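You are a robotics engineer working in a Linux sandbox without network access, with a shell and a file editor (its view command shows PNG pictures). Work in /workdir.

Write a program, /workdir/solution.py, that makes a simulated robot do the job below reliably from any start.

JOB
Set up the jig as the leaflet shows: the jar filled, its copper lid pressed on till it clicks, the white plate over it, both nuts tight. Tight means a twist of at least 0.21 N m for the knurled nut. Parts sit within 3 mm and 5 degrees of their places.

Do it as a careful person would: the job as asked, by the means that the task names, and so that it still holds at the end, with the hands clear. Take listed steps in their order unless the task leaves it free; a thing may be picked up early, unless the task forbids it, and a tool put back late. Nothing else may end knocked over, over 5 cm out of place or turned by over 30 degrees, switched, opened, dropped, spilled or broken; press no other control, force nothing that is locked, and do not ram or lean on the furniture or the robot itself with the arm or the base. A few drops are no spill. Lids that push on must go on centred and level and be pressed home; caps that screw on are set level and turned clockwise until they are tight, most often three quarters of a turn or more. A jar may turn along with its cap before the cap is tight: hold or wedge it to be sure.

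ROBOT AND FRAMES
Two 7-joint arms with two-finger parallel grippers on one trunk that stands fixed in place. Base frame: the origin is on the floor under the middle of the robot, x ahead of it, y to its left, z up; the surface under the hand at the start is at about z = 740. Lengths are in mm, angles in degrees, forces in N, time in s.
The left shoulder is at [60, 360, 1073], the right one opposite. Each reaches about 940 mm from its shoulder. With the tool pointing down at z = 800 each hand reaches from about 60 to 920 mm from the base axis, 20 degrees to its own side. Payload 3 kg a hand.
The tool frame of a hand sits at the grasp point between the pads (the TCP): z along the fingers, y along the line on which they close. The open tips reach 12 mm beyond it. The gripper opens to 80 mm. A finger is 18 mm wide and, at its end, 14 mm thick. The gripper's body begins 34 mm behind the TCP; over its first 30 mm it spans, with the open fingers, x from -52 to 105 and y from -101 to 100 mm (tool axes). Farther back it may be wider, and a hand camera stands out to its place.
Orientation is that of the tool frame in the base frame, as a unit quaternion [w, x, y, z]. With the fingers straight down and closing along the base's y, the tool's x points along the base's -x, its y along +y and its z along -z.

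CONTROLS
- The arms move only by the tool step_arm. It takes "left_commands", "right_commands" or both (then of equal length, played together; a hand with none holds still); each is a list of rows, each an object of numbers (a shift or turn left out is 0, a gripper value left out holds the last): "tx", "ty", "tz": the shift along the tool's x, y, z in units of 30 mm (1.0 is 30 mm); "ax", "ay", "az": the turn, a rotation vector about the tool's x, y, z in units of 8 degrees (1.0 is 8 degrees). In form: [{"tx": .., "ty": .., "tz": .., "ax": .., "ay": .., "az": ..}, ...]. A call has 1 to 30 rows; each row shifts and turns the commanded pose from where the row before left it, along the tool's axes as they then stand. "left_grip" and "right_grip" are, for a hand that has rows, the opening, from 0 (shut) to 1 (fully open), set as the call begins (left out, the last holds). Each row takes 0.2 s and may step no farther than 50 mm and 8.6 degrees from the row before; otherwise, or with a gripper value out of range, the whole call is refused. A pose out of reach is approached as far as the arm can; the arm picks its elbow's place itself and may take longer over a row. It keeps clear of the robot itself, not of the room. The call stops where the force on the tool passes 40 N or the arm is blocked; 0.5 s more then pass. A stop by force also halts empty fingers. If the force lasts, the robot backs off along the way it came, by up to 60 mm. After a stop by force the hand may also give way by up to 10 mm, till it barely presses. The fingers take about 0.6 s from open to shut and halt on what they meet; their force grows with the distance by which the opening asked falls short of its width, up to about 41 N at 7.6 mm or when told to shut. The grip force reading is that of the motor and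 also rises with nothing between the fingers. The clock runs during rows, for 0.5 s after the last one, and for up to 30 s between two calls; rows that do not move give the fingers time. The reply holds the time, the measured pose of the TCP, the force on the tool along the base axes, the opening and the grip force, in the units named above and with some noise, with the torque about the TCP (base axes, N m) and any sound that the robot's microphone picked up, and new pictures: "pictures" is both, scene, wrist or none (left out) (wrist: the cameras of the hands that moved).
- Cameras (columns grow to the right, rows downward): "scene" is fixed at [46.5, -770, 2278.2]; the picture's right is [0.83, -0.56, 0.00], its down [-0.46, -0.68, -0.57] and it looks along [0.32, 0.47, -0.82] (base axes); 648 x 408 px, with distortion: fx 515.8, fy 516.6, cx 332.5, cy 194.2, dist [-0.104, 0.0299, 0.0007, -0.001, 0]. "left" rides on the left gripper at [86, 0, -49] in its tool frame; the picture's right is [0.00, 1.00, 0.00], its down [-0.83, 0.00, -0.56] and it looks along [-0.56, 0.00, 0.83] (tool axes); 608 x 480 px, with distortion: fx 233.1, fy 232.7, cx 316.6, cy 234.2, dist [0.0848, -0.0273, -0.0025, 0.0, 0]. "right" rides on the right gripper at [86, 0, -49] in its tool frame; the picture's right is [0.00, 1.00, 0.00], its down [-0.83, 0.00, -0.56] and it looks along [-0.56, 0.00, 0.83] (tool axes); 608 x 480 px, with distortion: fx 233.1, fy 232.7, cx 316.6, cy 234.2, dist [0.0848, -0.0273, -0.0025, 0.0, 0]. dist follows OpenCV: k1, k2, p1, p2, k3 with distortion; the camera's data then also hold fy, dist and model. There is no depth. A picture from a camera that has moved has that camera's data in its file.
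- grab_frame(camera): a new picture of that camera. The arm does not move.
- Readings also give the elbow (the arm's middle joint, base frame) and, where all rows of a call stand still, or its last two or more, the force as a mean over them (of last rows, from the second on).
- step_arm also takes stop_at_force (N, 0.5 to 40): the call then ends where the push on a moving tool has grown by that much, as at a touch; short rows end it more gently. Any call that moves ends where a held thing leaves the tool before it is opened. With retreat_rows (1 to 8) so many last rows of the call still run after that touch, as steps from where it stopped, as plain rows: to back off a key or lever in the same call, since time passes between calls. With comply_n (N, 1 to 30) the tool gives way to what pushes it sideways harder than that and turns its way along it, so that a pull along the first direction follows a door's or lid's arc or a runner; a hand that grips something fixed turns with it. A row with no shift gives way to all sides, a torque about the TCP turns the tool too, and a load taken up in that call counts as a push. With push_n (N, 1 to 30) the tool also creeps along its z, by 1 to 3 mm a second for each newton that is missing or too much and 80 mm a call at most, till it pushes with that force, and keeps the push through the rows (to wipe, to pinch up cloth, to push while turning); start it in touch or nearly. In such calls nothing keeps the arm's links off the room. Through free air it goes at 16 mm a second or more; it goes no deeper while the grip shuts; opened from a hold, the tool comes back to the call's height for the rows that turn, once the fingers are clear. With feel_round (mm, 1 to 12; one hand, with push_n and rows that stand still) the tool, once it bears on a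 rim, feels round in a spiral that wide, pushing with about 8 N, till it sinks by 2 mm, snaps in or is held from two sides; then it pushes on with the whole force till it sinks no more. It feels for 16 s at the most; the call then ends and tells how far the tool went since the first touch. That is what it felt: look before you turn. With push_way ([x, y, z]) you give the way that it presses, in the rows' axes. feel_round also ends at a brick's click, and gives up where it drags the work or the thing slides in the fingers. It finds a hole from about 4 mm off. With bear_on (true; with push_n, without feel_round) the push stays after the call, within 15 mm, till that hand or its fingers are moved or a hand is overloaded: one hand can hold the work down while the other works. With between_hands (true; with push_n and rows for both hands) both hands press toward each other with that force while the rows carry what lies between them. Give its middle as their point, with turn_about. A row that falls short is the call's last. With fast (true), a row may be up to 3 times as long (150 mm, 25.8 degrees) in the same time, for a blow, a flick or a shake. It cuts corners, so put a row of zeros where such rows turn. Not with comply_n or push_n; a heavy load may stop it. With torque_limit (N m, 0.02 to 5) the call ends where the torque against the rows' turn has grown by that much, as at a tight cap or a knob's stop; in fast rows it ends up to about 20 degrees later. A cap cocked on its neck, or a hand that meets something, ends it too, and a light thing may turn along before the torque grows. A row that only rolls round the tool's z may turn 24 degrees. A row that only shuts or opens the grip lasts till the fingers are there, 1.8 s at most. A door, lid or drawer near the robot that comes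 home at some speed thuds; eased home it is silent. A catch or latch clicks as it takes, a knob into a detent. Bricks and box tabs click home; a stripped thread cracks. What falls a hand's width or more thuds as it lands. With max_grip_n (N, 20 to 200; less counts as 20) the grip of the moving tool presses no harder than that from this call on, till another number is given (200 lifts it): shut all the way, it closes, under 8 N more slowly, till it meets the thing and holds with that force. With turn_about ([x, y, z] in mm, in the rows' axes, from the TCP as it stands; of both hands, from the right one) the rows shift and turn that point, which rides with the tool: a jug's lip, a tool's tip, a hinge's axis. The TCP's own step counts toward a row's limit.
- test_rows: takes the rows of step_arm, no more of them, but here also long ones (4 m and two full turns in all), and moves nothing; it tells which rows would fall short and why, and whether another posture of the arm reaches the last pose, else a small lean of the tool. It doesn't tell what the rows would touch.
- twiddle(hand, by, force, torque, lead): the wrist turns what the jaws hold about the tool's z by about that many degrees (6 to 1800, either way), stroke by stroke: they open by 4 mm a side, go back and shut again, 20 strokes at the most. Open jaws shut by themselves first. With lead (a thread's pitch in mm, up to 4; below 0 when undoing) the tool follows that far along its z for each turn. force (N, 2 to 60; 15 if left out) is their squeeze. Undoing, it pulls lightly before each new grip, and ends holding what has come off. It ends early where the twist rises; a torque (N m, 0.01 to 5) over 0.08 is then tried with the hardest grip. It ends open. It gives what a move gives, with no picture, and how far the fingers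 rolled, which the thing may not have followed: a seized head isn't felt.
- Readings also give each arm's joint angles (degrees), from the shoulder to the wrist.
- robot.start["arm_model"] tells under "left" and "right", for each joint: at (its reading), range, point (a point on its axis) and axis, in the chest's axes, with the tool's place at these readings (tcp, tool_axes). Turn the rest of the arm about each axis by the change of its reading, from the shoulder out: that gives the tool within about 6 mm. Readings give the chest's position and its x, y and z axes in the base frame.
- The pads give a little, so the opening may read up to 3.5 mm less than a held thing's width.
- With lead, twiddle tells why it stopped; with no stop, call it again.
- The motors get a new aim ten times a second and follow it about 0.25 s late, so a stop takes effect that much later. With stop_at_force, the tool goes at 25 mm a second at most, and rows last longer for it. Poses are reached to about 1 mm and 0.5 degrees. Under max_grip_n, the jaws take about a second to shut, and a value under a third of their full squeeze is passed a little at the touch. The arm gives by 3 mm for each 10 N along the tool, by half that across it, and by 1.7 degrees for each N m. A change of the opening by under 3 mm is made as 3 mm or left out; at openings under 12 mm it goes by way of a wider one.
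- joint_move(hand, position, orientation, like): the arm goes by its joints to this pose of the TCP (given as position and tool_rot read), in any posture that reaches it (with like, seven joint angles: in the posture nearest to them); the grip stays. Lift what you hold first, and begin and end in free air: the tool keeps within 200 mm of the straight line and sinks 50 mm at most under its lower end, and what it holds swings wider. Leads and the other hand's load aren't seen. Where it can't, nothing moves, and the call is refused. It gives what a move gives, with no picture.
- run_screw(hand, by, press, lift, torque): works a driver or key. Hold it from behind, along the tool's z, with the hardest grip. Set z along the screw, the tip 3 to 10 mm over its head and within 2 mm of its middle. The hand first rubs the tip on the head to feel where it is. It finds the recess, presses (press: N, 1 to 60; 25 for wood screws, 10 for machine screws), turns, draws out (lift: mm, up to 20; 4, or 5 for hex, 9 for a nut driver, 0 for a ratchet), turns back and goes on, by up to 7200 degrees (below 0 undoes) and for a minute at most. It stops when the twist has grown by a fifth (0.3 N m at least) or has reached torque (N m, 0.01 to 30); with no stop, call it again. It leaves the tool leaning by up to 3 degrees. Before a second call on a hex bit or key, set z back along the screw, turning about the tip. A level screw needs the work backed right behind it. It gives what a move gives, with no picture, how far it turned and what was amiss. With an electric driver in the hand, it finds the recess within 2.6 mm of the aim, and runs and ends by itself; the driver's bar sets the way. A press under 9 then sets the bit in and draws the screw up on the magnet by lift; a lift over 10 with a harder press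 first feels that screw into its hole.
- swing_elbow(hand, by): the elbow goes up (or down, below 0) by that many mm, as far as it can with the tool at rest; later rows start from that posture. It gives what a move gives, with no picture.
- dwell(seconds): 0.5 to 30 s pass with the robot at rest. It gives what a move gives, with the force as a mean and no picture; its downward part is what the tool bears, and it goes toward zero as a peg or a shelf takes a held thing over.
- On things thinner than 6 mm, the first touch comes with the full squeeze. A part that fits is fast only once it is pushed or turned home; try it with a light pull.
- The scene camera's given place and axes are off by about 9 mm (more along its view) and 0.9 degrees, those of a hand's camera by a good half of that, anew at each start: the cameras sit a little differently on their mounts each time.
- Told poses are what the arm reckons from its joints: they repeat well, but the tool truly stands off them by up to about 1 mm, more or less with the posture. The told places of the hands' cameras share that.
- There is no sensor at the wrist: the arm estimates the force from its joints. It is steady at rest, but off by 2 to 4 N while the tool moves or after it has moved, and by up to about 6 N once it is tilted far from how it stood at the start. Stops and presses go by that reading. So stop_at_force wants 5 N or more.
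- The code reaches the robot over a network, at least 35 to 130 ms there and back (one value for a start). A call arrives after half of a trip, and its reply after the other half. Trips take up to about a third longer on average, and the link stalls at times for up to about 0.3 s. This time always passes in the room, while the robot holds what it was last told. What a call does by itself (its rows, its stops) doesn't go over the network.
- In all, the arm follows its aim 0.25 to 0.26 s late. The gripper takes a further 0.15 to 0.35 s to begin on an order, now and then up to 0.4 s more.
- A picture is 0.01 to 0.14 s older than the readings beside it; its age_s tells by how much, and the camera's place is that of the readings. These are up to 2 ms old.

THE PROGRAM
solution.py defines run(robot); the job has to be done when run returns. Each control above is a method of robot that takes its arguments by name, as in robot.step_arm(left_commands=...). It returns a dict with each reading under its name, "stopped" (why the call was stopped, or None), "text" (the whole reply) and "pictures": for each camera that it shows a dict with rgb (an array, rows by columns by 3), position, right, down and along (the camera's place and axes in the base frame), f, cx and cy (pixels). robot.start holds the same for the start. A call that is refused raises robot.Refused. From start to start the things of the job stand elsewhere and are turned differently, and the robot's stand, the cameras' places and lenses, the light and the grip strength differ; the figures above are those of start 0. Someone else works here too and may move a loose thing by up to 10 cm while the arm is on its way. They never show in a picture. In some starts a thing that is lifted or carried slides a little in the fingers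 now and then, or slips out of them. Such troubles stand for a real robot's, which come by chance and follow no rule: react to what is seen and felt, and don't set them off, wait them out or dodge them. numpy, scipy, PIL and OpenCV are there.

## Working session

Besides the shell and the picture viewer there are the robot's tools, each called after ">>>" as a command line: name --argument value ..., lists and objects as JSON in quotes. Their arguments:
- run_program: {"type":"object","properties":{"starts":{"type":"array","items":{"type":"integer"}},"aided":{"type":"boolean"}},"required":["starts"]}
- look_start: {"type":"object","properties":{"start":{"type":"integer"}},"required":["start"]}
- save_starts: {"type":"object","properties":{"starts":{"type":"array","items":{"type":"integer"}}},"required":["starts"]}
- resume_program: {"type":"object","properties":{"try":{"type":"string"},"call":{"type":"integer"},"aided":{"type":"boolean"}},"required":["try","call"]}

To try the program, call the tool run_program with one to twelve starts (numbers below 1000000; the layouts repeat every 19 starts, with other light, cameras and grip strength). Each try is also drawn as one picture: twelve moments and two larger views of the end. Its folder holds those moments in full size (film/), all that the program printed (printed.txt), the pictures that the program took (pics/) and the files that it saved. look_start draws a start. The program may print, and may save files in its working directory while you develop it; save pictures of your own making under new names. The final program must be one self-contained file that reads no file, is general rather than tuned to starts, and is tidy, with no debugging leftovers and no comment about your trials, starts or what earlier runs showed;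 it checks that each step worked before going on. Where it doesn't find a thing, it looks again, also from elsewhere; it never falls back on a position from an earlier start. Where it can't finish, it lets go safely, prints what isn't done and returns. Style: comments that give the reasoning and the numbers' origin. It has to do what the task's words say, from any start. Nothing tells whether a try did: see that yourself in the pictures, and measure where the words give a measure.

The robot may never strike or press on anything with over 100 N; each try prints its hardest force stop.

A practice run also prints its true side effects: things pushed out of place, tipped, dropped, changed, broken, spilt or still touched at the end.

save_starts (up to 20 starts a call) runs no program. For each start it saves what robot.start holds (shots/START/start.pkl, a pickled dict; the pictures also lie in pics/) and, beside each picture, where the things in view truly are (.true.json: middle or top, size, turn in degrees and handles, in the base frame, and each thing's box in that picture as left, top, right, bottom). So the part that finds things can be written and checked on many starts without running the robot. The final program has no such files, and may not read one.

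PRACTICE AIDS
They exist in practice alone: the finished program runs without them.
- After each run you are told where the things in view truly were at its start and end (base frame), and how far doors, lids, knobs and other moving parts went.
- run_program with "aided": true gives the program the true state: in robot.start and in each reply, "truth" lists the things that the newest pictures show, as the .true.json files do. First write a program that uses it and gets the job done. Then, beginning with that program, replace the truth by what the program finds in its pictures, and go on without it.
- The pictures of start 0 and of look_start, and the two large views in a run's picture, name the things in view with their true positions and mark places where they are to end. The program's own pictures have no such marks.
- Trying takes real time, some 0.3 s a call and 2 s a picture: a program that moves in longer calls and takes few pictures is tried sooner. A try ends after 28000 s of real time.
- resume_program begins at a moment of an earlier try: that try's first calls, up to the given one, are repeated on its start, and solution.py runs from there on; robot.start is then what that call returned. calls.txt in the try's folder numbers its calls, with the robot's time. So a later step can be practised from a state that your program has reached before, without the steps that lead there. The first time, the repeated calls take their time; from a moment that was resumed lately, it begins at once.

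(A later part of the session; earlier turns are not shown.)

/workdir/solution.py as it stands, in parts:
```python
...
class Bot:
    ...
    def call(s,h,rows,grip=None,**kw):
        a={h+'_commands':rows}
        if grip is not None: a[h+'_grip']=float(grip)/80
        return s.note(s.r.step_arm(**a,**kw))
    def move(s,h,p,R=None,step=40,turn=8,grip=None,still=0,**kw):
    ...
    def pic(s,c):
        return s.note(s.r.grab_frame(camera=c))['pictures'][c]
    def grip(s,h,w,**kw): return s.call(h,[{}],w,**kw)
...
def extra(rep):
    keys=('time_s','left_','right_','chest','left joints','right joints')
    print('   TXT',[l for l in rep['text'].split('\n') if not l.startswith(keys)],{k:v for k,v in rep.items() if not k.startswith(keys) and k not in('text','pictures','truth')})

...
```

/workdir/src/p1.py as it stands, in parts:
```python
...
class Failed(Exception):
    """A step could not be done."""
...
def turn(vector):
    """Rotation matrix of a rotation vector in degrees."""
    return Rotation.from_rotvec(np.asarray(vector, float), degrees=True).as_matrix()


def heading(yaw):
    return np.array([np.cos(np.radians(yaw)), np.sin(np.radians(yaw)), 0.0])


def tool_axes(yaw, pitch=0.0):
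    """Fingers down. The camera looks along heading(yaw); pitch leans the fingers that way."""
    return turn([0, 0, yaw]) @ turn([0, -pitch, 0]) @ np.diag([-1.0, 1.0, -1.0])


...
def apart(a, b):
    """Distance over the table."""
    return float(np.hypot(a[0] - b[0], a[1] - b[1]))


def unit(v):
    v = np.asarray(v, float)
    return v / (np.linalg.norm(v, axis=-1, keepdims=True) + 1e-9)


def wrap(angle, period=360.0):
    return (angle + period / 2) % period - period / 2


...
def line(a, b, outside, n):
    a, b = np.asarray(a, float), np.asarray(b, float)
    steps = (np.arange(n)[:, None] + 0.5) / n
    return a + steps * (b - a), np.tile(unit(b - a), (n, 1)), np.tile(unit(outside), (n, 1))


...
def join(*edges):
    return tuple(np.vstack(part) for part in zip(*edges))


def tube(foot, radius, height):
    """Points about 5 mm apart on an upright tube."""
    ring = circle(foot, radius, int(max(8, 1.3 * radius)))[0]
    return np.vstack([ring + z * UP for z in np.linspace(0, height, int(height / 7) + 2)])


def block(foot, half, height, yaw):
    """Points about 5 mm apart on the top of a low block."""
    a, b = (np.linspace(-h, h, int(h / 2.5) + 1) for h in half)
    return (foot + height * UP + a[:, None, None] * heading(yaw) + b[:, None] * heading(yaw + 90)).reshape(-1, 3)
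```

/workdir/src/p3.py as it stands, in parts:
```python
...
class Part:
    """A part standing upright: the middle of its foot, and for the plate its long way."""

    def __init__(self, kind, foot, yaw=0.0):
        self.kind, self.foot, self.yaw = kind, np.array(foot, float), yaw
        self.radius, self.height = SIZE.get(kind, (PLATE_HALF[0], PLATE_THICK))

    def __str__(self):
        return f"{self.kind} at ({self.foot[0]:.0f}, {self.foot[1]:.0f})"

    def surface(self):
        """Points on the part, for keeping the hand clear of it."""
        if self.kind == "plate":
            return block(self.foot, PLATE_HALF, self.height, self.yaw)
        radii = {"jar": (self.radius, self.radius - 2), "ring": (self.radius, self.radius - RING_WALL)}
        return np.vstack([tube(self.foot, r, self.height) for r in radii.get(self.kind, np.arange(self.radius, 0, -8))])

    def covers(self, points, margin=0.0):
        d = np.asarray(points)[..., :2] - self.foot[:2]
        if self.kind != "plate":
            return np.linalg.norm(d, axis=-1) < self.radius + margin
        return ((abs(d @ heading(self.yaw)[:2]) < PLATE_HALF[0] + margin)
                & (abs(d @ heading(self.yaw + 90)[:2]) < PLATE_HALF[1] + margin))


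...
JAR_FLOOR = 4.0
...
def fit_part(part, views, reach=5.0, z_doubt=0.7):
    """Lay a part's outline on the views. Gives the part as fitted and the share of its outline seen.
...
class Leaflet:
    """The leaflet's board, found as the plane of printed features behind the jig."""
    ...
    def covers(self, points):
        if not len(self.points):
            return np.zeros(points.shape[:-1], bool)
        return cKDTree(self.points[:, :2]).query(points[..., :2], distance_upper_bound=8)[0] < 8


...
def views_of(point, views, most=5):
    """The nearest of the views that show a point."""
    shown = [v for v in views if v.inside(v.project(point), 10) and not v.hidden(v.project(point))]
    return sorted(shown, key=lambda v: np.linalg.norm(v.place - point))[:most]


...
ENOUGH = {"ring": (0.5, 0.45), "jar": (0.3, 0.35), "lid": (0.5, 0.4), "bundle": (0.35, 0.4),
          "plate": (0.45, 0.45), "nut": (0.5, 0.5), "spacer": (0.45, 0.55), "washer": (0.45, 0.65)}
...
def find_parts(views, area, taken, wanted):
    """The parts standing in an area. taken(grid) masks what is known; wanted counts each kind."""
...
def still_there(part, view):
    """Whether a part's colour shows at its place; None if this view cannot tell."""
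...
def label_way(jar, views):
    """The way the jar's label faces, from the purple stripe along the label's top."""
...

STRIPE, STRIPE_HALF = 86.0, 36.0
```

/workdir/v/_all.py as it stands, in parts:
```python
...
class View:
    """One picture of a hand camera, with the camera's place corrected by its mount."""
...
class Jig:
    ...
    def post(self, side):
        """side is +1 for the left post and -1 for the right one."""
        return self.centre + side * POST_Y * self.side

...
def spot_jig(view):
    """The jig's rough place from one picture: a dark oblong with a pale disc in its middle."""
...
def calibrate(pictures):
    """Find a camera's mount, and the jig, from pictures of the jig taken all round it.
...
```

```bash
cd /workdir; sed -i 's/STRIPE, STRIPE_HALF = 86.0, 36.0/STRIPE, STRIPE_HALF = 86.0, 41.0/' src/p3.py
cat > src/p4.py <<'E'


# ---------------------------------------------------------------------------
# The arms
# ---------------------------------------------------------------------------
TIP = 12.0                      # the finger tips reach this far past the TCP
TRAVEL = STUD_TOP + 35          # at this height of the TCP an empty hand clears the studs
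STILL = [{}]


class Arm:
    """One arm. step_arm's rows are relative, so the pose last asked for is kept here."""

    def __init__(self, robot, name):
        self.robot, self.name, self.side = robot, name, 1 if name == "left" else -1
        self.shoulder = np.array([60.0, 360.0 * self.side, 1073.0])
        self.mid_yaw = -60.0 * self.side    # the last joint turns 140 degrees either way from here
        self.mount, self.jig, self.stud = np.zeros(6), None, None
        self.read(robot.start)
        self.anchor()

    def read(self, reply):
        w, x, y, z = reply[self.name + "_tool_rot"]
        self.axes = Rotation.from_quat([x, y, z, w]).as_matrix()
        self.position = np.array(reply[self.name + "_position"], float)
        self.force = np.array(reply[self.name + "_ft_force"], float)
        self.torque = np.array(reply[self.name + "_wrist_torque"], float)
        self.width = reply[self.name + "_gripper_width"]
        self.stopped, self.text = reply.get("stopped"), reply.get("text", "")

    def anchor(self):
        """Take the measured pose as the one asked for: so it is after a stop or a felt move."""
        self.aim, self.aim_axes = self.position.copy(), self.axes
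        yaw, _, lean = Rotation.from_matrix(self.axes @ tool_axes(0).T).as_euler("ZXY", degrees=True)
        self.yaw, self.pitch = self.mid_yaw + wrap(yaw - self.mid_yaw), -lean

    def play(self, rows, opening=None, **options):
        options[self.name + "_commands"] = rows
        if opening is not None:
            options[self.name + "_grip"] = float(np.clip(opening / 80, 0, 1))
        self.read(self.robot.step_arm(**options))

    def rows_to(self, position, yaw, pitch, step):
        """A straight line. The yaw is not wrapped, so that the wrist stays within its range."""
        n = int(max(np.linalg.norm(position - self.aim) / step,
                    np.hypot(yaw - self.yaw, pitch - self.pitch) / 6.5)) + 1
        rows, axes = [], self.aim_axes
        for share in np.arange(1, n + 1) / n:
            following = tool_axes(self.yaw + share * (yaw - self.yaw), self.pitch + share * (pitch - self.pitch))
            shift = axes.T @ (position - self.aim) / n / 30
            spin = Rotation.from_matrix(axes.T @ following).as_rotvec(degrees=True) / 8
            rows.append(dict(zip(("tx", "ty", "tz", "ax", "ay", "az"), map(float, [*shift, *spin]))))
            axes = following
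        return rows

    def move(self, position, yaw=None, pitch=None, step=35.0, opening=None, **options):
        """Go there in a straight line. Gives False if something stopped the arm on its way."""
        position = np.array(position, float)
        yaw, pitch = self.yaw if yaw is None else yaw, self.pitch if pitch is None else pitch
        rows, start = self.rows_to(position, yaw, pitch, step), self.aim
        turning = abs(yaw - self.yaw) + abs(pitch - self.pitch) > 1
        while rows:
            self.play(rows[:30], opening, **options)
            rows = rows[30:]
            if self.stopped or "out of reach" in self.text:
                if turning or "stop_at_force" not in options:
                    self.anchor()
                else:       # after a touch the aim lies on the line, as far as the tool got
                    way = unit(position - start)
                    self.aim = start + way * ((self.position - start) @ way)
                    self.aim_axes, self.yaw, self.pitch = tool_axes(yaw, pitch), yaw, pitch
                return False
        self.aim, self.aim_axes, self.yaw, self.pitch = position, tool_axes(yaw, pitch), yaw, pitch
        return True

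    def settle(self, position=None):
        """In free air: take out what the pose still misses by (friction leaves up to 1 mm)."""
        position, yaw, pitch = self.aim if position is None else position, self.yaw, self.pitch
        if np.linalg.norm(position - self.aim) > 0.05:
            self.move(position)
        for _ in range(3):
            skew = np.degrees(Rotation.from_matrix(self.axes.T @ tool_axes(yaw, pitch)).magnitude())
            if apart(self.position, position) < 0.3 and abs(self.position[2] - position[2]) < 1 and skew < 0.4:
                break
            self.aim, self.aim_axes = self.position.copy(), self.axes
            self.move(position, yaw, pitch)

    def lower(self, z, force=7.0):
        """Go straight down to z, unless something is touched first. Gives True at a touch."""
        return not self.move(at(self.aim, z), step=4.0, stop_at_force=force)

    def rise(self, z):
        if self.aim[2] < z - 0.5:
            self.move(at(self.aim, z), step=25.0)

    def jaws(self, opening, force=200.0):
        self.play(STILL, opening, max_grip_n=force)
        return self.width

    def look(self):
        return View(self.robot.grab_frame(camera=self.name)["pictures"][self.name], self.mount, self.width)

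    def spare_reach(self, position, axes):
        """How far the arm is from being stretched out.

        By the robot's arm_model the last joint lies 207 mm behind the TCP and 88 mm to the side
        of the wrist, and the wrist gets at most 719 mm from the shoulder.
        """
        d = position - 207 * axes[:, 2] - self.shoulder
        along = d @ axes[:, 2]
        return 719 - np.hypot(np.linalg.norm(d - along * axes[:, 2]) - 88, along)

    def yaws(self, step):
        return self.mid_yaw + np.arange(-135, 135.1, step)


def hand_boxes(opening):
    """The hand as boxes in the tool frame (low and high corner), the four of the fingers first."""
    w = opening / 2
    return np.array([[[-9.5, w, -6], [9.5, w + 14.5, TIP]], [[-9.5, -w - 14.5, -6], [9.5, -w, TIP]],
                     [[-10, w, -14], [10, w + 20, -6]], [[-10, -w - 20, -14], [10, -w, -6]],
                     [[-11, w + 5, -34], [11, w + 27, -14]], [[-11, -w - 27, -34], [11, -w - 5, -14]],
                     [[-26, -101, -175], [26, 101, -35]],       # body
                     [[-56, -18, -88], [-25, 18, -40]],         # block opposite the camera
                     [[25, -20, -120], [110, 20, -46]],         # camera and its bracket
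                     [[-48, -48, -280], [48, 48, -105]],        # flange
                     [[-110, -110, -290], [110, 110, -150]]])   # wrist, however it stands


def clearance(position, axes, opening, obstacles):
    """The gap between the hand and the obstacles or the table; the bulky parts count 5 mm less."""
    boxes = hand_boxes(opening)
    local = (obstacles - position) @ axes
    gap = np.maximum(boxes[:, 0, None] - local, local - boxes[:, 1, None])
    gaps = (np.linalg.norm(np.maximum(gap, 0), axis=2) + np.minimum(gap.max(2), 0)).min(1, initial=50)
    over_table = position[2] - TABLE + np.minimum(boxes[:, 0] * axes[2], boxes[:, 1] * axes[2]).sum(1)
    return min(gaps[:6].min(), np.minimum(gaps, over_table)[6:].min() - 5)


class Grip:
    """How a part is held: the TCP's offset from its foot (in axes that turn with the yaw)."""

    def __init__(self, arm, yaw, pitch, offset, opening, release):
        self.arm, self.yaw, self.pitch = arm, yaw, pitch
        self.offset, self.opening, self.release = np.array(offset, float), opening, release

    def tcp(self, foot, yaw=None):
        return foot + turn([0, 0, self.yaw if yaw is None else yaw]) @ self.offset

    def cost(self, foot, yaw, opening, obstacles, top):
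        """How awkward the pose is, on its way straight down from `top`; infinite if it cannot be."""
        position, axes = self.tcp(foot, yaw), tool_axes(yaw, self.pitch)
        spare = min(self.arm.spare_reach(p, axes) for p in (position, at(position, top)))
        swing = abs(yaw - self.arm.mid_yaw)
        if spare < 5 or swing > 138:
            return np.inf
        gap = clearance(position, axes, opening, obstacles)
        if gap < 1:
            return np.inf
        return (30 / min(gap, 15) + 20 / min(spare, 40) + 0.15 * abs(self.pitch)
                + (swing / 110) ** 4 + 0.002 * abs(yaw))
E
cat > src/p5.py <<'E'


# ---------------------------------------------------------------------------
# The job
# ---------------------------------------------------------------------------
PITCHES = (0, 10, -10, 18, -18, 25, -25, 32, -32, -40)
# The jaws' opening while they hold each part; the pads give about a millimetre.
HELD_WIDTH = {"ring": 11.2, "jar": 1.6, "bundle": 42.0, "lid": 71.2, "spacer": 19.0,
              "plate": 57.6, "washer": 23.2, "nut": 28.8}
# Where each part's foot comes to rest: the heights of the stack, added up.
SEAT = {"ring": BASE_TOP, "jar": DISC_TOP, "bundle": DISC_TOP + JAR_FLOOR, "lid": DISC_TOP + 131,
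        "spacer": SHOULDER, "plate": SHOULDER + 25, "washer": SHOULDER + 35, "nut": SHOULDER + 43}


class Retry(Exception):
    """A step went wrong in a way that a fresh look may mend."""


def grips_on(part, arm, pitches):
    """All ways in which an arm might take a part."""
    for pitch in pitches:
        # A leaning finger's corner hangs lower than its tip.
        low = max(TIP * np.cos(np.radians(pitch)) + 9.5 * abs(np.sin(np.radians(pitch))), TIP) + 0.8
        if part.kind == "plate":
            for yaw in part.yaw + 180 * np.arange(-2, 3):
                yield Grip(arm, yaw, pitch, (0, 0, 11), 80, 68)
            continue
        for yaw in arm.yaws(7.5):
            if part.kind == "ring":         # by its wall, one finger inside
                for side in (1, -1):
                    yield Grip(arm, yaw, pitch, (0, side * (part.radius - RING_WALL / 2), low + 2), 28, 24)
            elif part.kind == "jar":        # too wide for the jaws: by its rim
                for side in (1, -1):
                    yield Grip(arm, yaw, pitch, (0, side * (part.radius - 1), part.height - 8), 24, 16)
            elif part.kind == "lid":        # from inside, as fingers outside would meet the jar
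                yield Grip(arm, yaw, pitch, (0, 0, low + 2.5), 50, 50)
            elif part.kind == "bundle":     # by its very top, which ends 28 mm under the jar's rim
                yield Grip(arm, yaw, pitch, (0, 0, part.height), 62, 48)
            else:                           # a spacer high up, or the stud would meet the palm
                height = {"spacer": 25, "washer": low, "nut": low + 2}[part.kind]
                yield Grip(arm, yaw, pitch, (0, 0, height), 2 * part.radius + 12, 2 * part.radius + 7)


class Job:
    def __init__(self, robot):
        self.robot = robot
        self.left, self.right = Arm(robot, "left"), Arm(robot, "right")
        self.loose, self.placed, self.fixtures = [], [], []
        self.missing = {"ring": 1, "jar": 1, "bundle": 3, "lid": 1, "spacer": 2, "plate": 1, "washer": 2, "nut": 2}
        self.jig = self.leaflet = self.label = self.working = None

    # ----- moving about --------------------------------------------------

    def park(self, arm):
        arm.rise(TRAVEL)
        arm.move([480, 430 * arm.side, 1080], 0, 0, step=45)

    def use(self, arm):
        """One arm works at a time; the other waits beside its own shoulder."""
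        if self.working is not arm:
            self.park(self.left if arm is self.right else self.right)
            self.working = arm

    def travel(self, arm, position, yaw, pitch=0.0, **options):
        """Up, across and nowhere near anything."""
        self.use(arm)
        arm.rise(min(position[2], TRAVEL) if "step" not in options else position[2])
        if not arm.move(position, yaw, pitch, **options):
            raise Retry(f"the {arm.name} arm was stopped: {arm.stopped or 'out of reach'}")

    def obstacles(self, near, but=None):
        jig = self.jig
        clouds = [block(at(jig.centre, TABLE), BASE_HALF, BASE_TOP - TABLE, jig.yaw), self.leaflet.points]
        for side in (1, -1):
            clouds += [tube(at(jig.post(side), BASE_TOP), POST_RADIUS, SHOULDER - BASE_TOP),
                       tube(at(jig.post(side), SHOULDER), STUD_RADIUS, STUD_TOP - SHOULDER)]
        clouds += [block(at(rest.foot, TABLE), (72, 32), REST_HEIGHT, rest.yaw) for rest in self.fixtures]
        cloud = np.vstack(clouds + [p.surface() for p in self.loose + self.placed if p is not but])
        # The hand widens upward: low things matter only near the fingers.
        return cloud[np.linalg.norm(cloud[:, :2] - near[:2], axis=1) < 190 + 0.7 * (cloud[:, 2] - TABLE)]

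    # ----- looking -------------------------------------------------------

    def glance(self, arm, position, yaw):
        """A picture from there, or from as near as the arm reaches."""
        position = np.array(position, float)
        while arm.spare_reach(position, tool_axes(yaw)) < 12:
            position -= 5 * unit(at(position - arm.shoulder, 0))
        self.travel(arm, position, yaw, opening=80)
        return arm.look()

    def get_bearings(self):
        """Find the jig, calibrate both cameras on it, and find the leaflet and the parts."""
        spots = [spot_jig(View(self.robot.start["pictures"][a.name])) for a in (self.left, self.right)]
        for arm, x, y in ((self.left, 600, 100), (self.right, 600, -200), (self.left, 600, 350)):
            if max(score for score, _ in spots) < 0.6:
                spots.append(spot_jig(self.glance(arm, (x, y, 1100), 0)))
        score, rough = max(spots, key=lambda s: s[0])
        if score < 0.45:
            raise Failed("the jig was not found")
        views, facing_leaflet = [], []
        for arm in (self.left, self.right):
            def tour(stops):
                return [self.glance(arm, rough.centre + (dx, dy * arm.side, z), yaw * arm.side).picture
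                        for dx, dy, z, yaw in stops]

            pictures = tour(((-150, 40, 1090, 0), (-60, 0, 980, 0), (0, 0, 980, 70), (0, 60, 980, -90), (-20, 20, 980, -175)))
            arm.mount, arm.jig, share = calibrate(pictures)
            if share < 0.6:
                pictures += tour(((-30, 0, 1030, -135), (-30, 30, 1030, -45), (-30, 0, 1030, 35)))
                arm.mount, arm.jig, share = calibrate(pictures)
            if share < 0.5:
                raise Failed(f"the {arm.name} camera could not be calibrated")
            pictures += tour(((20, 250, 1000, -175), (0, 380, 1000, -90), (10, 260, 1000, 0), (-120, 260, 1000, 0)))
            own = [View(p, arm.mount) for p in pictures]
            views += own
            facing_leaflet += own[:2] + own[-2:]
        self.jig = self.right.jig
        self.leaflet = Leaflet(facing_leaflet, self.jig)
        self.take_stock(views, (WORK_X, WORK_Y))

    def take_stock(self, views, area):
        """Forget the loose parts in an area and find them anew."""
        (x0, x1), (y0, y1) = area
        self.loose = [p for p in self.loose if not (x0 + p.radius < p.foot[0] < x1 - p.radius
                                                    and y0 + p.radius < p.foot[1] < y1 - p.radius)]

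        def taken(grid):
            d = grid - self.jig.centre[:2]
            base = (abs(d @ self.jig.front[:2]) < BASE_HALF[0] + 1) & (abs(d @ self.jig.side[:2]) < BASE_HALF[1] + 1)
            return np.any([base, self.leaflet.covers(grid)] + [p.covers(grid, 1) for p in self.loose], 0)

        wanted = {k: n - sum(p.kind == k for p in self.loose) for k, n in self.missing.items()}
        for part in find_parts(views, area, taken, wanted):
            self.loose.append(part)
            if part.kind == "jar":
                part.yaw = label_way(part, views_of(part.foot, views, 8))
            if part.kind == "plate":
                self.fixtures = [part]

    def survey(self, centre, half=190.0):
        """Look at an area from four sides and take stock of it."""
        arm = self.left if centre[1] > self.jig.centre[1] else self.right
        stops = ((-60, 0), (40, 70), (30, -90), (40, -175))
        views = [self.glance(arm, at(centre, 1000) + d * heading(yaw * arm.side), yaw * arm.side) for d, yaw in stops]
        self.take_stock(views, ((centre[0] - half, centre[0] + half), (centre[1] - half, centre[1] + half)))

    def candidates(self, kind):
        """The loose parts of a kind; if none is known, the table is searched for one."""
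        places = [self.jig.centre + (dx, dy, 0) for dy in (-260, 260, 0, -500, 500) for dx in (-110, 110)]
        for place in places:
            if any(p.kind == kind for p in self.loose):
                break
            self.survey(place)
        parts = [p for p in self.loose if p.kind == kind]
        if not parts:
            raise Failed(f"no {kind} was found")
        return parts

    # ----- taking and setting down ---------------------------------------

    def top(self, grip, kind):
        """The height of the TCP at which the part that it holds clears the studs."""
        return max(TRAVEL, STUD_TOP + 20 + grip.offset[2])

    def plan_pick(self, parts, arms, pitches, onward=None):
        """The least awkward part and grip; onward(grip) adds the cost of setting it in place."""
        best = (np.inf, None, None)
        for part, arm in itertools.product(parts, arms):
            obstacles = self.obstacles(part.foot, but=part)
            for grip in grips_on(part, arm, pitches):
                if 2.5 + 0.15 * abs(grip.pitch) < best[0]:      # the least that it could cost
                    cost = grip.cost(part.foot, grip.yaw, grip.opening, obstacles, self.top(grip, part.kind))
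                    if cost < best[0] and onward:
                        cost += onward(grip)
                    if cost < best[0]:
                        best = (cost, part, grip)
        return best

    def plan_place(self, grip, kind, foot, yaws=None, but=None):
        """The cost and the yaw of the best way to set a held part's foot there."""
        obstacles = self.obstacles(foot, but)
        width = max(grip.release, HELD_WIDTH[kind])
        return min((grip.cost(foot, yaw, width, obstacles, self.top(grip, kind)), yaw)
                   for yaw in (grip.arm.yaws(7.5) if yaws is None else yaws))

    def pick(self, part, grip):
        """Close in on a part, looking again at every stage as someone may have moved it, and lift it."""
        arm, kind = grip.arm, part.kind
        self.travel(arm, at(grip.tcp(part.foot), TRAVEL + 20), grip.yaw, grip.pitch, opening=80)
        views, known = [], part.foot.copy()
        for stage, gap in enumerate((None, 45.0, 0.0)):
            if stage == 1:
                arm.move(grip.tcp(part.foot) + max(gap, 25 + part.height - grip.offset[2]) * UP, grip.yaw, opening=grip.opening)
                arm.settle()
            elif stage == 2 and arm.lower(grip.tcp(part.foot)[2]) and arm.position[2] > grip.tcp(part.foot)[2] + 1.5:
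                arm.rise(TRAVEL)
                self.survey(part.foot)
                raise Retry(f"the hand met something over the {part}")
            views.append(arm.look())
            fitted, share = fit_part(part, views, 5 if stage == 0 else 2)
            alone = fit_part(fitted, views[-1:], 1.5)[1]
            self.note("look", stage, fitted.foot, round(share, 2), round(alone, 2), fit_part.dbg[0][4].round(2))
            others = [p for p in self.loose if p is not part and apart(p.foot, part.foot) < 220]
            gone = stage == 0 and any(still_there(p, views[0]) is False for p in others) and not self.doubted
            if stage < 2 and (alone < 0.7 * ENOUGH[kind][1] or apart(fitted.foot, known) > 8 or gone):
                self.doubted = gone
                arm.rise(TRAVEL)
                self.survey(known)
                raise Retry(f"things round the {part} are not where they were")
            if alone > 0.7 * ENOUGH[kind][1]:
                part.foot, part.yaw = fitted.foot, fitted.yaw if kind == "plate" else part.yaw
                if kind == "plate":
                    grip.yaw += wrap(part.yaw - grip.yaw, 180)
        self.doubted = False
        arm.settle(at(grip.tcp(part.foot), arm.aim[2]))
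        width = arm.jaws(80 if kind == "lid" else 0, 20 if kind == "bundle" else 200)
        self.note("grip", width, arm.position, arm.force, arm.torque)
        arm.look()
        if not self.holds(arm, kind):
            arm.jaws(grip.opening)
            arm.rise(TRAVEL)
            self.survey(part.foot)
            raise Retry(f"the jaws missed the {part}")
        # The jaws centre the part between them, but along them it stays where it stood.
        grip.offset[[0, 2]] = (turn([0, 0, -grip.yaw]) @ (arm.position - part.foot))[[0, 2]]
        self.loose.remove(part)
        arm.move(arm.aim + 20 * UP, step=8)
        arm.rise(self.top(grip, kind))
        arm.look()
        self.check_held(grip, kind)

    doubted = False

    def note(self, *words):
        pass

    def holds(self, arm, kind):
        return abs(arm.width - HELD_WIDTH[kind]) < {"jar": 1.1, "bundle": 5.0}.get(kind, 3.0)

    def check_held(self, grip, kind):
        if not self.holds(grip.arm, kind):
            grip.arm.look()
            raise Failed(f"the {kind} slipped: width {grip.arm.width} {grip.arm.stopped} at {grip.arm.position}")

    def bring(self, grip, kind, foot, yaw, gap):
        """Carry the held part to `gap` over a place."""
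        arm = grip.arm
        tcp = grip.tcp(foot, yaw)
        try:
            self.travel(arm, at(tcp, self.top(grip, kind)), yaw, grip.pitch, step=30)
        finally:
            self.check_held(grip, kind)
        arm.move(tcp + gap * UP, step=25)
        self.check_held(grip, kind)
        arm.settle()
        arm.look()
        return tcp

    def let_go(self, grip):
        arm = grip.arm
        arm.jaws(grip.release)
        arm.move(arm.aim + 25 * UP, step=10)
        arm.rise(TRAVEL)
        arm.look()

    def set_in(self, grip, kind, foot, yaw, gap, slack=2.0):
        """Lower the held part till it rests. If it catches on the way, feel round for the way in."""
        arm = grip.arm
        z = self.bring(grip, kind, foot, yaw, gap)[2]
        arm.lower(z - 6)
        self.note("touch", arm.position, round(arm.position[2] - z, 1), arm.force, arm.stopped)
        if arm.position[2] > z + slack:
            arm.play(STILL * 3, push_n=8, feel_round=4, push_way=list(map(float, arm.axes.T @ -UP)))
            self.note("felt", arm.position, round(arm.position[2] - z, 1), arm.text[-200:])
            arm.anchor()
            if arm.position[2] > z + slack:
                arm.lower(z - 6)
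        self.check_held(grip, kind)
        if arm.position[2] > z + slack:
            raise Failed(f"the {kind} did not go in")

    def done_with(self, kind, foot, yaw=0.0):
        self.missing[kind] -= 1
        self.placed.append(Part(kind, foot, yaw))

    # ----- the steps -----------------------------------------------------

    def fetch(self, kind, arms, pitches, seat, yaws=None):
        """Pick a part so that it can be set at seat(arm). Gives the grip and the yaw to set it at."""
        parts, known = self.candidates(kind), {}

        def onward(grip):
            key = (grip.arm, grip.pitch, grip.offset[1], yaws and grip.yaw)
            if key not in known:
                known[key] = self.plan_place(grip, kind, seat(grip.arm), yaws and yaws(grip, parts[0]))
            return known[key]

        cost, part, grip = self.plan_pick(parts, arms, pitches, lambda g: onward(g)[0])
        if part is None:
            return None, None
        yaw = onward(grip)[1]
        self.note("plan", part, grip.arm.name, round(cost, 1), grip.yaw, grip.pitch, grip.offset, yaw)
        self.pick(part, grip)
        return grip, yaw

    def relay(self, kind, arm):
        """Move a part that an arm cannot take upright to a clear place where it can."""
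        cost, part, grip = self.plan_pick(self.candidates(kind), (self.left, self.right), PITCHES)
        if part is None:
            raise Failed(f"the hand cannot get at a {kind}")
        self.note("relay", part, grip.arm.name, round(cost, 1), grip.yaw, grip.pitch)
        best = (np.inf, None, None)
        for dx, dy in itertools.product((-150, -125, -175), range(-120, 121, 30)):
            spot = Part(kind, at(self.jig.centre + (dx, dy, 0), TABLE))
            cloud = self.obstacles(spot.foot, but=part)
            room = np.linalg.norm(cloud[:, :2] - spot.foot[:2], axis=1).min() - spot.radius
            if room > 15 and 200 / min(room, 60) + 0.002 * abs(dy) < best[0]:
                cost, yaw = self.plan_place(grip, kind, spot.foot, but=part)
                if cost < 8:
                    best = (200 / min(room, 60) + 0.002 * abs(dy), spot, yaw)
        _, spot, yaw = best
        if spot is None:
            raise Failed(f"there is no room to set a {kind} down")
        self.pick(part, grip)
        self.set_in(grip, kind, spot.foot, yaw, 12, slack=4)
        self.let_go(grip)
        self.loose.append(spot)

    def middle(self, kind):
        return lambda arm: at(arm.jig.centre, SEAT[kind] + arm.jig.rise)

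    def put_ring(self):
        seat = self.middle("ring")
        grip, yaw = self.fetch("ring", (self.right, self.left), PITCHES, seat)
        self.set_in(grip, "ring", seat(grip.arm), yaw, 14)
        self.let_go(grip)
        self.done_with("ring", seat(grip.arm))

    def put_jar(self):
        seat = self.middle("jar")

        def label_to_front(grip, jar):
            return [grip.arm.mid_yaw + wrap(grip.yaw + self.jig.yaw + 180 - jar.yaw - grip.arm.mid_yaw)]

        grip, yaw = self.fetch("jar", (self.left, self.right), PITCHES, seat, label_to_front)
        self.set_in(grip, "jar", seat(grip.arm), yaw, 26)
        self.let_go(grip)
        self.done_with("jar", seat(grip.arm))

    def put_bundle(self):
        way = self.jig.yaw + (60, -60, 180)[3 - self.missing["bundle"]]

        def seat(arm):
            return self.middle("bundle")(arm) + 27 * heading(way)

        grip, _ = self.fetch("bundle", (self.left,), PITCHES, lambda arm: seat(arm) + 45 * UP)
        for drop in range(0, 46, 3):
            cost, yaw = self.plan_place(grip, "bundle", seat(grip.arm) + drop * UP)
            if cost < np.inf:
                break
        self.note("drop", drop, yaw)
        tcp = self.bring(grip, "bundle", seat(grip.arm), yaw, 50)
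        grip.arm.lower(tcp[2] + drop - 4)
        self.note("touch", grip.arm.position[2] - tcp[2], grip.arm.stopped)
        self.let_go(grip)
        self.done_with("bundle", seat(grip.arm))

    def put_lid(self):
        seat = self.middle("lid")
        grip, yaw = self.fetch("lid", (self.left, self.right), (0,), seat)
        arm = grip.arm
        self.set_in(grip, "lid", seat(arm), yaw, 22, slack=4)
        for push in (22, 30):
            arm.play(STILL * 8, push_n=push)
            self.note("push", arm.position, arm.force, arm.text[-100:])
            if "snap" in arm.text:
                break
        arm.anchor()
        self.let_go(grip)
        self.done_with("lid", seat(arm))

    def put_on_stud(self, kind, arm):
        def seat(arm):
            return at(arm.jig.post(arm.side), SEAT[kind] + arm.jig.rise + (8 if kind == "nut" else 0))

        grip, yaw = self.fetch(kind, (arm,), (0,), seat)
        if grip is None:
            self.relay(kind, arm)
            grip, yaw = self.fetch(kind, (arm,), (0,), seat)
        self.set_in(grip, kind, seat(arm), yaw, STUD_TOP + 8 - seat(arm)[2])
        if kind == "nut":
            self.tighten(arm)
        self.let_go(grip)
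        self.done_with(kind, at(seat(arm), SEAT[kind]))

    def tighten(self, arm):
        for _ in range(8):
            arm.read(self.robot.twiddle(hand=arm.name, by=1800, force=20, torque=0.3, lead=1.25))
            arm.anchor()
            self.note("twiddle", arm.position, arm.yaw, arm.width, arm.stopped, arm.text[-230:])
            if arm.stopped:
                break

    def put_plate(self):
        seat = self.middle("plate")

        def along_jig(grip, plate):
            return [self.jig.yaw + 90, self.jig.yaw - 90]

        grip, yaw = self.fetch("plate", (self.right, self.left), (0,), seat, along_jig)
        self.set_in(grip, "plate", seat(grip.arm), yaw, STUD_TOP + 8 - SEAT["plate"])
        self.let_go(grip)
        self.done_with("plate", seat(grip.arm), yaw)

    def steps(self):
        steps = [("finding the jig and the parts", self.get_bearings), ("the ring", self.put_ring), ("the jar", self.put_jar)]
        steps += [(f"bundle {n}", self.put_bundle) for n in (1, 2, 3)] + [("the lid", self.put_lid)]
        for kind in ("spacer", "washer", "nut"):
            steps += [(f"the {arm.name} {kind}", lambda k=kind, a=arm: self.put_on_stud(k, a)) for arm in (self.right, self.left)]
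            if kind == "spacer":
                steps.append(("the plate", self.put_plate))
        return steps

    def run(self):
        for name, step in self.steps():
            self.note("==", name)
            for _ in range(6):
                try:
                    step()
                    break
                except Retry as trouble:
                    print(f"{name}: {trouble}; trying again")
        self.park(self.working)


def run(robot):
    Job(robot).run()
E
cat > src/z_dev.py <<'E'


# ======== development only ========
import traceback, json, sys
np.set_printoptions(suppress=True, precision=1, linewidth=200)
_LOG = []
class _Spy:
    def __init__(s, robot): s._r, s.n, s.start, s.Refused, s.t = robot, 0, robot.start, robot.Refused, 0
    def __getattr__(s, name):
        def call(**kw):
            rep = getattr(s._r, name)(**kw); s.n += 1; s.t = rep.get("time_s", s.t)
            keys = ('time_s', 'left_', 'right_', 'chest', 'left joints', 'right joints')
            extra = [l for l in rep.get("text", "").split("\n") if not l.startswith(keys)]
            if name == "grab_frame":
                arm = getattr(s.job, kw["camera"])
                s.shots.append(dict(n=s.n, hand=arm.name, mount=list(arm.mount), width=arm.width, pos=list(arm.position), axes=arm.axes.tolist(), truth=[(t["name"], t["centre"], t["yaw"], t["tilt"]) for t in rep.get("truth", [])]))
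                for t in rep.get("truth", []):
                    if np.linalg.norm(np.array(t["centre"]) - arm.position) < 125 and t["centre"][2] > t["size"][2] / 2 + 746 and "plate" not in t["name"] or "hold" in t["name"] and t["centre"][2] > 770 and np.linalg.norm(np.array(t["centre"]) - arm.position) < 30:
                        _LOG.append(f"      {s.n} true {t['name'].split()[-1]} in tool {(np.array(t['centre']) - arm.position) @ arm.axes} tilt {t['tilt']} w {arm.width}")
            elif extra and name == "step_arm":
                _LOG.append(f"      {s.n} {extra}"[:260])
            return rep
        return call
def _note(self, *words):
    _LOG.append(f"{self.robot.n} " + " ".join(str(w).replace("\n", "|") for w in words))
Job.note = _note
def run(robot):
    spy = _Spy(robot); spy.shots = []
    job = spy.job = Job(spy)
    import builtins
    def say(*a): _LOG.append(f"{spy.n} PRINT " + " ".join(map(str, a))); builtins.print(spy.n, *a)
    globals()["print"] = say
    try:
        job.run()
    except Exception:
        _LOG.append(traceback.format_exc()); builtins.print(spy.n, traceback.format_exc()[-300:])
    open("log.txt", "w").write("\n".join(_LOG)); json.dump(spy.shots, open("shots.json", "w"))
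E
cat > build.sh <<'E'
cd /workdir; if [ "$1" = final ]; then cat src/p*.py > solution.py; else cat src/p*.py src/z_dev.py > solution.py; fi; python -c "import solution"
E
sh build.sh
```

```text
(no output)
```

>>> run_program --starts '[0,4]' --aided true

```text
start 0: the program ran to its end; ended at 106 s after 63 calls; force stops 1, the hardest at 40 N; side effects: jig nest is still touched; picture: runs/013_start0/film.png
truly, at the start (base frame, mm): nest ring middle [847.0, -197.0, 749.0], turned -87.0 degrees; sample jar middle [804.0, 288.0, 811.0], turned -93.0 degrees; white hold-down plate middle [623.0, -185.0, 759.0], turned -87.0 degrees; sample bundle middle [593.0, 373.0, 795.0], turned -76.0 degrees; sample bundle middle [672.0, 378.0, 795.0], turned -93.0 degrees; sample bundle middle [798.0, 405.0, 795.0], turned -75.0 degrees; black spacer middle [795.0, -95.0, 752.0], turned -103.0 degrees; thick washer middle [739.0, -190.0, 744.0], turned -121.0 degrees; black spacer middle [755.0, -94.0, 752.0], turned -112.0 degrees; thick washer middle [719.0, -311.0, 744.0], turned -70.0 degrees; copper sample lid middle [598.0, 219.0, 747.0], turned -93.0 degrees; knurled nut middle [771.0, -340.0, 748.0], turned -84.0 degrees; knurled nut middle [823.0, -324.0, 748.0], turned -81.0 degrees; plate rest middle [623.0, -185.0, 747.0], turned -87.0 degrees
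truly, at the end (base frame, mm): nest ring middle [742.0, 52.0, 764.0], turned -116.0 degrees; sample jar middle [804.0, 288.0, 811.0], turned -93.0 degrees; white hold-down plate middle [623.0, -185.0, 759.0], turned -87.0 degrees; sample bundle middle [593.0, 373.0, 795.0], turned -76.0 degrees; sample bundle middle [672.0, 378.0, 795.0], turned -93.0 degrees; sample bundle middle [798.0, 405.0, 795.0], turned -75.0 degrees; black spacer middle [795.0, -95.0, 752.0], turned -103.0 degrees; thick washer middle [739.0, -190.0, 744.0], turned -121.0 degrees; black spacer middle [755.0, -94.0, 752.0], turned -112.0 degrees; thick washer middle [719.0, -311.0, 744.0], turned -70.0 degrees; copper sample lid middle [598.0, 219.0, 747.0], turned -93.0 degrees; knurled nut middle [771.0, -340.0, 748.0], turned -84.0 degrees; knurled nut middle [823.0, -324.0, 748.0], turned -81.0 degrees; leaflet middle [1048.0, 33.0, 873.0], turned -93.0 degrees
63 ()
    ~~~~^^
  File "solution.py", line 1169, in put_ring
    self.set_in(grip, "ring", seat(grip.arm), yaw, 14)
    ~~~~~~~~~~~^^^^^^^^^^^^^^^^^^^^^^^^^^^^^^^^^^^^^^^
  File "solution.py", line 1114, in set_in
    raise Failed(f"the {kind} did not go in")
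<run_path>.Failed: the ring did not go in

start 4: the program ran to its end; ended at 123 s after 64 calls; force stops 0; side effects: jig nest is still touched; picture: runs/013_start4/film.png
truly, at the start (base frame, mm): nest ring middle [829.0, -141.0, 749.0], turned -109.0 degrees; sample jar middle [814.0, 287.0, 811.0], turned -78.0 degrees; white hold-down plate middle [603.0, -188.0, 759.0], turned -87.0 degrees; sample bundle middle [631.0, 460.0, 795.0], turned -101.0 degrees; sample bundle middle [708.0, 466.0, 795.0], turned -87.0 degrees; sample bundle middle [817.0, 430.0, 795.0], turned -25.0 degrees; black spacer middle [651.0, -25.0, 752.0], turned -70.0 degrees; thick washer middle [736.0, -267.0, 744.0], turned -80.0 degrees; black spacer middle [669.0, -159.0, 752.0], turned -89.0 degrees; thick washer middle [687.0, -259.0, 744.0], turned -93.0 degrees; copper sample lid middle [647.0, 327.0, 747.0], turned -61.0 degrees; knurled nut middle [881.0, -288.0, 748.0], turned -99.0 degrees; knurled nut middle [804.0, -273.0, 748.0], turned -59.0 degrees; plate rest middle [603.0, -188.0, 747.0], turned -87.0 degrees
truly, at the end (base frame, mm): nest ring middle [730.0, 46.0, 764.0], turned -132.0 degrees; sample jar middle [814.0, 287.0, 811.0], turned -78.0 degrees; white hold-down plate middle [603.0, -188.0, 759.0], turned -87.0 degrees; sample bundle middle [631.0, 460.0, 795.0], turned -101.0 degrees; sample bundle middle [708.0, 466.0, 795.0], turned -87.0 degrees; sample bundle middle [817.0, 430.0, 795.0], turned -25.0 degrees; black spacer middle [651.0, -25.0, 752.0], turned -70.0 degrees; thick washer middle [736.0, -267.0, 744.0], turned -80.0 degrees; black spacer middle [669.0, -159.0, 752.0], turned -89.0 degrees; thick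 washer middle [687.0, -259.0, 744.0], turned -93.0 degrees; copper sample lid middle [647.0, 327.0, 747.0], turned -61.0 degrees; knurled nut middle [881.0, -288.0, 748.0], turned -99.0 degrees; knurled nut middle [804.0, -273.0, 748.0], turned -59.0 degrees; leaflet middle [1049.0, -65.0, 873.0], turned -84.0 degrees
64 ()
    ~~~~^^
  File "solution.py", line 1169, in put_ring
    self.set_in(grip, "ring", seat(grip.arm), yaw, 14)
    ~~~~~~~~~~~^^^^^^^^^^^^^^^^^^^^^^^^^^^^^^^^^^^^^^^
  File "solution.py", line 1114, in set_in
    raise Failed(f"the {kind} did not go in")
<run_path>.Failed: the ring did not go in
```

```bash
cd /workdir; ls runs/013_start0; head -22 runs/013_start0/log.txt | cut -c1-260; head -22 runs/013_start4/log.txt| cut -c1-260
```

```text
calls.txt
film
film.png
log.txt
pics
printed.txt
shots.json
solution.py
0 == finding the jig and the parts
38 == the ring
38 plan ring at (848, -197) right 20.3 67.5 18 [ 0.  61.4 17.1] 37.5
40 look 0 [ 847.7 -197.4  739.7] 0.95 0.95 -0.68
43 look 1 [ 847.7 -197.3  740.4] 0.76 0.8 -0.88
45 look 2 [ 847.7 -196.9  740.5] 0.85 0.81 -0.81
50 grip 11.2 [ 791.7 -173.5  756.9] [-1.2 -0.8  0.5] [ 0.2 -0.2  0.2]
      54 true ring in tool [  0.6 -60.6   8.9] tilt 0 w 11.2
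      60 true ring in tool [  1.2 -61.2   8.5] tilt 1 w 11.2
      61 ["stopped in row 6 (right hand): the force on the tool changed by as much as was asked; the commanded pose now lies on the row's line, as far along as the tool got"]
61 touch [703.1  99.2 770.6] 2.5 [-1.8 -0.5  1. ] stopped in row 6 (right hand): the force on the tool changed by as much as was asked; the commanded pose now lies on the row's line, as far along as the tool got
      62 ['the right tool went since the first touch: [0.7, 0.9, 0.0]', 'stops so far: 1, the hardest at 40 N', 'stopped in row 3 (right hand): the force on the tool passed its limit at 40 N (the readings are from after the stop); the commanded pose is now the
62 felt [703.6 100.3 770.7] 2.6 ]]|stops so far: 1, the hardest at 40 N|stopped in row 3 (right hand): the force on the tool passed its limit at 40 N (the readings are from after the stop); the commanded pose is now the measured one
      63 ['stops so far: 1, the hardest at 40 N', "stopped in row 3 (right hand): the force on the tool changed by as much as was asked; the commanded pose now lies on the row's line, as far along as the tool got"]
Traceback (most recent call last):
  File "solution.py", line 1305, in run
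    job.run()
    ~~~~~~~^^
  File "solution.py", line 1263, in run
    step()
    ~~~~^^
  File "solution.py", line 1169, in put_ring
0 == finding the jig and the parts
38 == the ring
38 plan ring at (828, -140) right 30.3 67.5 25 [ 0.  61.4 17.7] 45.0
40 look 0 [ 827.8 -140.2  739.4] 0.9 0.9 -0.39
44 look 1 [ 828.3 -140.   739.3] 0.84 0.78 -0.46
46 look 2 [ 828.3 -140.1  739.5] 0.76 0.46 -0.27
51 grip 10.9 [ 771.3 -117.8  756.9] [3.4 0.2 1.9] [-0.4  0.4 -0.1]
      55 true ring in tool [  2.  -62.4   8. ] tilt 0 w 10.9
      61 true ring in tool [  0.8 -61.3   8.3] tilt 0 w 10.9
      62 ["stopped in row 6 (right hand): the force on the tool changed by as much as was asked; the commanded pose now lies on the row's line, as far along as the tool got"]
62 touch [694.   93.5 770.3] 2.5 [1.2 1.9 2.5] stopped in row 6 (right hand): the force on the tool changed by as much as was asked; the commanded pose now lies on the row's line, as far along as the tool got
      63 ['the right tool went since the first touch: [-7.1, -3.1, -0.1]']
63 felt [687.   90.2 770. ] 2.2 s z of: [160.0, -240.0]|the right tool went since the first touch: [-7.1, -3.1, -0.1]|chest position: [-0.1, -0.2, 1073.1]|chest axes: [[1.0, 0.0, 0.0002], [0.0, 1.0, 0.0001], [-0.0002, -0.0001, 1.0]]
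      64 ["stopped in row 3 (right hand): the force on the tool changed by as much as was asked; the commanded pose now lies on the row's line, as far along as the tool got"]
Traceback (most recent call last):
  File "solution.py", line 1305, in run
    job.run()
    ~~~~~~~^^
  File "solution.py", line 1263, in run
    step()
    ~~~~^^
  File "solution.py", line 1169, in put_ring
```

```bash
cd /workdir; python - <<'E'
s=open('src/p4.py').read()
a=s.index("def clearance");b=s.index("class Grip")
s=s[:a]+'''def clearances(position, axes, opening, obstacles):
    """The gaps from the fingers, and from the rest of the hand, to the obstacles or the table."""
    boxes = hand_boxes(opening)
    lowest = position[2] + np.minimum(boxes[:, 0] * axes[2], boxes[:, 1] * axes[2]).sum(1)
    # What lies lower than the finger tips is not in their way.
    local = (obstacles[obstacles[:, 2] > min(lowest[0] - 0.5, lowest[6:].min() - 15)] - position) @ axes
    gap = np.maximum(boxes[:, 0, None] - local, local - boxes[:, 1, None])
    gaps = (np.linalg.norm(np.maximum(gap, 0), axis=2) + np.minimum(gap.max(2), 0)).min(1, initial=50)
    return gaps[:6].min(), np.minimum(gaps, lowest - TABLE)[6:].min()


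'''+s[b:]
s=s.replace('''        gap = clearance(position, axes, opening, obstacles)
        if gap < 1:
            return np.inf
        return (30 / min(gap, 15) + 20 / min(spare, 40) + 0.15 * abs(self.pitch)
                + (swing / 110) ** 4 + 0.002 * abs(yaw))''','''        fingers, body = clearances(position, axes, opening, obstacles)
        if fingers < 1 or body < 5:
            return np.inf
        return (max(10 / fingers - 1, 0) + max(18 / (body - 3) - 1, 0) + max(30 / spare - 1, 0)
                + 0.15 * abs(self.pitch) + (swing / 110) ** 4 + 0.002 * abs(yaw))''')
s=s.replace('''    local = (obstacles[obstacles[:, 2] > min(lowest[0] - 0.5, lowest[6:].min() - 15)] - position) @ axes
''','''    local = (obstacles[obstacles[:, 2] > min(lowest[0] - 0.5, lowest[6:].min() - 6)] - position) @ axes
''')
open('src/p4.py','w').write(s)
s=open('src/p5.py').read()
s=s.replace("(part.radius - RING_WALL / 2), low + 2), 28, 24)","(part.radius - RING_WALL / 2), low + 5), 28, 24)")
s=s.replace("# by its wall, one finger inside","# by its wall, high enough for the inner finger to clear the disc")
s=s.replace("if 2.5 + 0.15 * abs(grip.pitch) < best[0]:","if 0.15 * abs(grip.pitch) < best[0]:")
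s=s.replace("if cost < 8:","if cost < 10:")
open('src/p5.py','w').write(s)
E
sed -i 's/traceback.format_exc()\[-300:\]/traceback.format_exc()[-120:]/' src/z_dev.py; sh build.sh; wc -l src/*
```

```text
  101 src/p1.py
  239 src/p2.py
  332 src/p3.py
  162 src/p4.py
  438 src/p5.py
   37 src/z_dev.py
 1309 total
```

>>> run_program --starts '[0,4]' --aided true

```text
start 0: the program ran to its end; ended at 328 s after 240 calls; force stops 2, the hardest at 57 N; side effects: none; picture: runs/014_start0/film.png
truly, at the start (base frame, mm): nest ring middle [847.0, -197.0, 749.0], turned -87.0 degrees; sample jar middle [804.0, 288.0, 811.0], turned -93.0 degrees; white hold-down plate middle [623.0, -185.0, 759.0], turned -87.0 degrees; sample bundle middle [593.0, 373.0, 795.0], turned -76.0 degrees; sample bundle middle [672.0, 378.0, 795.0], turned -93.0 degrees; sample bundle middle [798.0, 405.0, 795.0], turned -75.0 degrees; black spacer middle [795.0, -95.0, 752.0], turned -103.0 degrees; thick washer middle [739.0, -190.0, 744.0], turned -121.0 degrees; black spacer middle [755.0, -94.0, 752.0], turned -112.0 degrees; thick washer middle [719.0, -311.0, 744.0], turned -70.0 degrees; copper sample lid middle [598.0, 219.0, 747.0], turned -93.0 degrees; knurled nut middle [771.0, -340.0, 748.0], turned -84.0 degrees; knurled nut middle [823.0, -324.0, 748.0], turned -81.0 degrees; plate rest middle [623.0, -185.0, 747.0], turned -87.0 degrees
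truly, at the end (base frame, mm): nest ring middle [741.0, 50.0, 761.0], turned -107.0 degrees; sample jar middle [888.0, 0.0, 794.0], turned -157.0 degrees; white hold-down plate middle [623.0, -185.0, 759.0], turned -87.0 degrees; sample bundle middle [868.0, -16.0, 776.0], turned -153.0 degrees; sample bundle middle [784.0, -239.0, 762.0], turned 23.0 degrees; sample bundle middle [908.0, -2.0, 769.0], turned -156.0 degrees; black spacer middle [795.0, -95.0, 752.0], turned -103.0 degrees; thick washer middle [738.0, -190.0, 744.0], turned -120.0 degrees; black spacer middle [589.0, 49.0, 752.0], turned 144.0 degrees; thick washer middle [719.0, -311.0, 744.0], turned -70.0 degrees; copper sample lid middle [747.0, 37.0, 772.0], turned -108.0 degrees; knurled nut middle [771.0, -340.0, 748.0], turned -84.0 degrees; knurled nut middle [823.0, -324.0, 748.0], turned -81.0 degrees; plate rest middle [623.0, -185.0, 747.0], turned -87.0 degrees
240 y", line 1103, in set_in
    arm = grip.arm
          ^^^^^^^^
AttributeError: 'NoneType' object has no attribute 'arm'

start 4: the program ran to its end; ended at 319 s after 150 calls; force stops 0; side effects: none; picture: runs/014_start4/film.png
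truly, at the start (base frame, mm): nest ring middle [829.0, -141.0, 749.0], turned -109.0 degrees; sample jar middle [814.0, 287.0, 811.0], turned -78.0 degrees; white hold-down plate middle [603.0, -188.0, 759.0], turned -87.0 degrees; sample bundle middle [631.0, 460.0, 795.0], turned -101.0 degrees; sample bundle middle [708.0, 466.0, 795.0], turned -87.0 degrees; sample bundle middle [817.0, 430.0, 795.0], turned -25.0 degrees; black spacer middle [651.0, -25.0, 752.0], turned -70.0 degrees; thick washer middle [736.0, -267.0, 744.0], turned -80.0 degrees; black spacer middle [669.0, -159.0, 752.0], turned -89.0 degrees; thick washer middle [687.0, -259.0, 744.0], turned -93.0 degrees; copper sample lid middle [647.0, 327.0, 747.0], turned -61.0 degrees; knurled nut middle [881.0, -288.0, 748.0], turned -99.0 degrees; knurled nut middle [804.0, -273.0, 748.0], turned -59.0 degrees; plate rest middle [603.0, -188.0, 747.0], turned -87.0 degrees
truly, at the end (base frame, mm): nest ring middle [740.0, 51.0, 761.0], turned -143.0 degrees; sample jar middle [814.0, 287.0, 811.0], turned -78.0 degrees; white hold-down plate middle [603.0, -188.0, 759.0], turned -87.0 degrees; sample bundle middle [631.0, 460.0, 795.0], turned -101.0 degrees; sample bundle middle [708.0, 466.0, 795.0], turned -87.0 degrees; sample bundle middle [817.0, 430.0, 795.0], turned -25.0 degrees; black spacer middle [651.0, -25.0, 752.0], turned -70.0 degrees; thick washer middle [736.0, -267.0, 744.0], turned -80.0 degrees; black spacer middle [669.0, -159.0, 752.0], turned -89.0 degrees; thick washer middle [687.0, -259.0, 744.0], turned -93.0 degrees; copper sample lid middle [647.0, 327.0, 747.0], turned -61.0 degrees; knurled nut middle [881.0, -288.0, 748.0], turned -99.0 degrees; knurled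 nut middle [804.0, -273.0, 748.0], turned -59.0 degrees; plate rest middle [603.0, -188.0, 747.0], turned -87.0 degrees
150 ile "solution.py", line 991, in candidates
    raise Failed(f"no {kind} was found")
<run_path>.Failed: no jar was found
```

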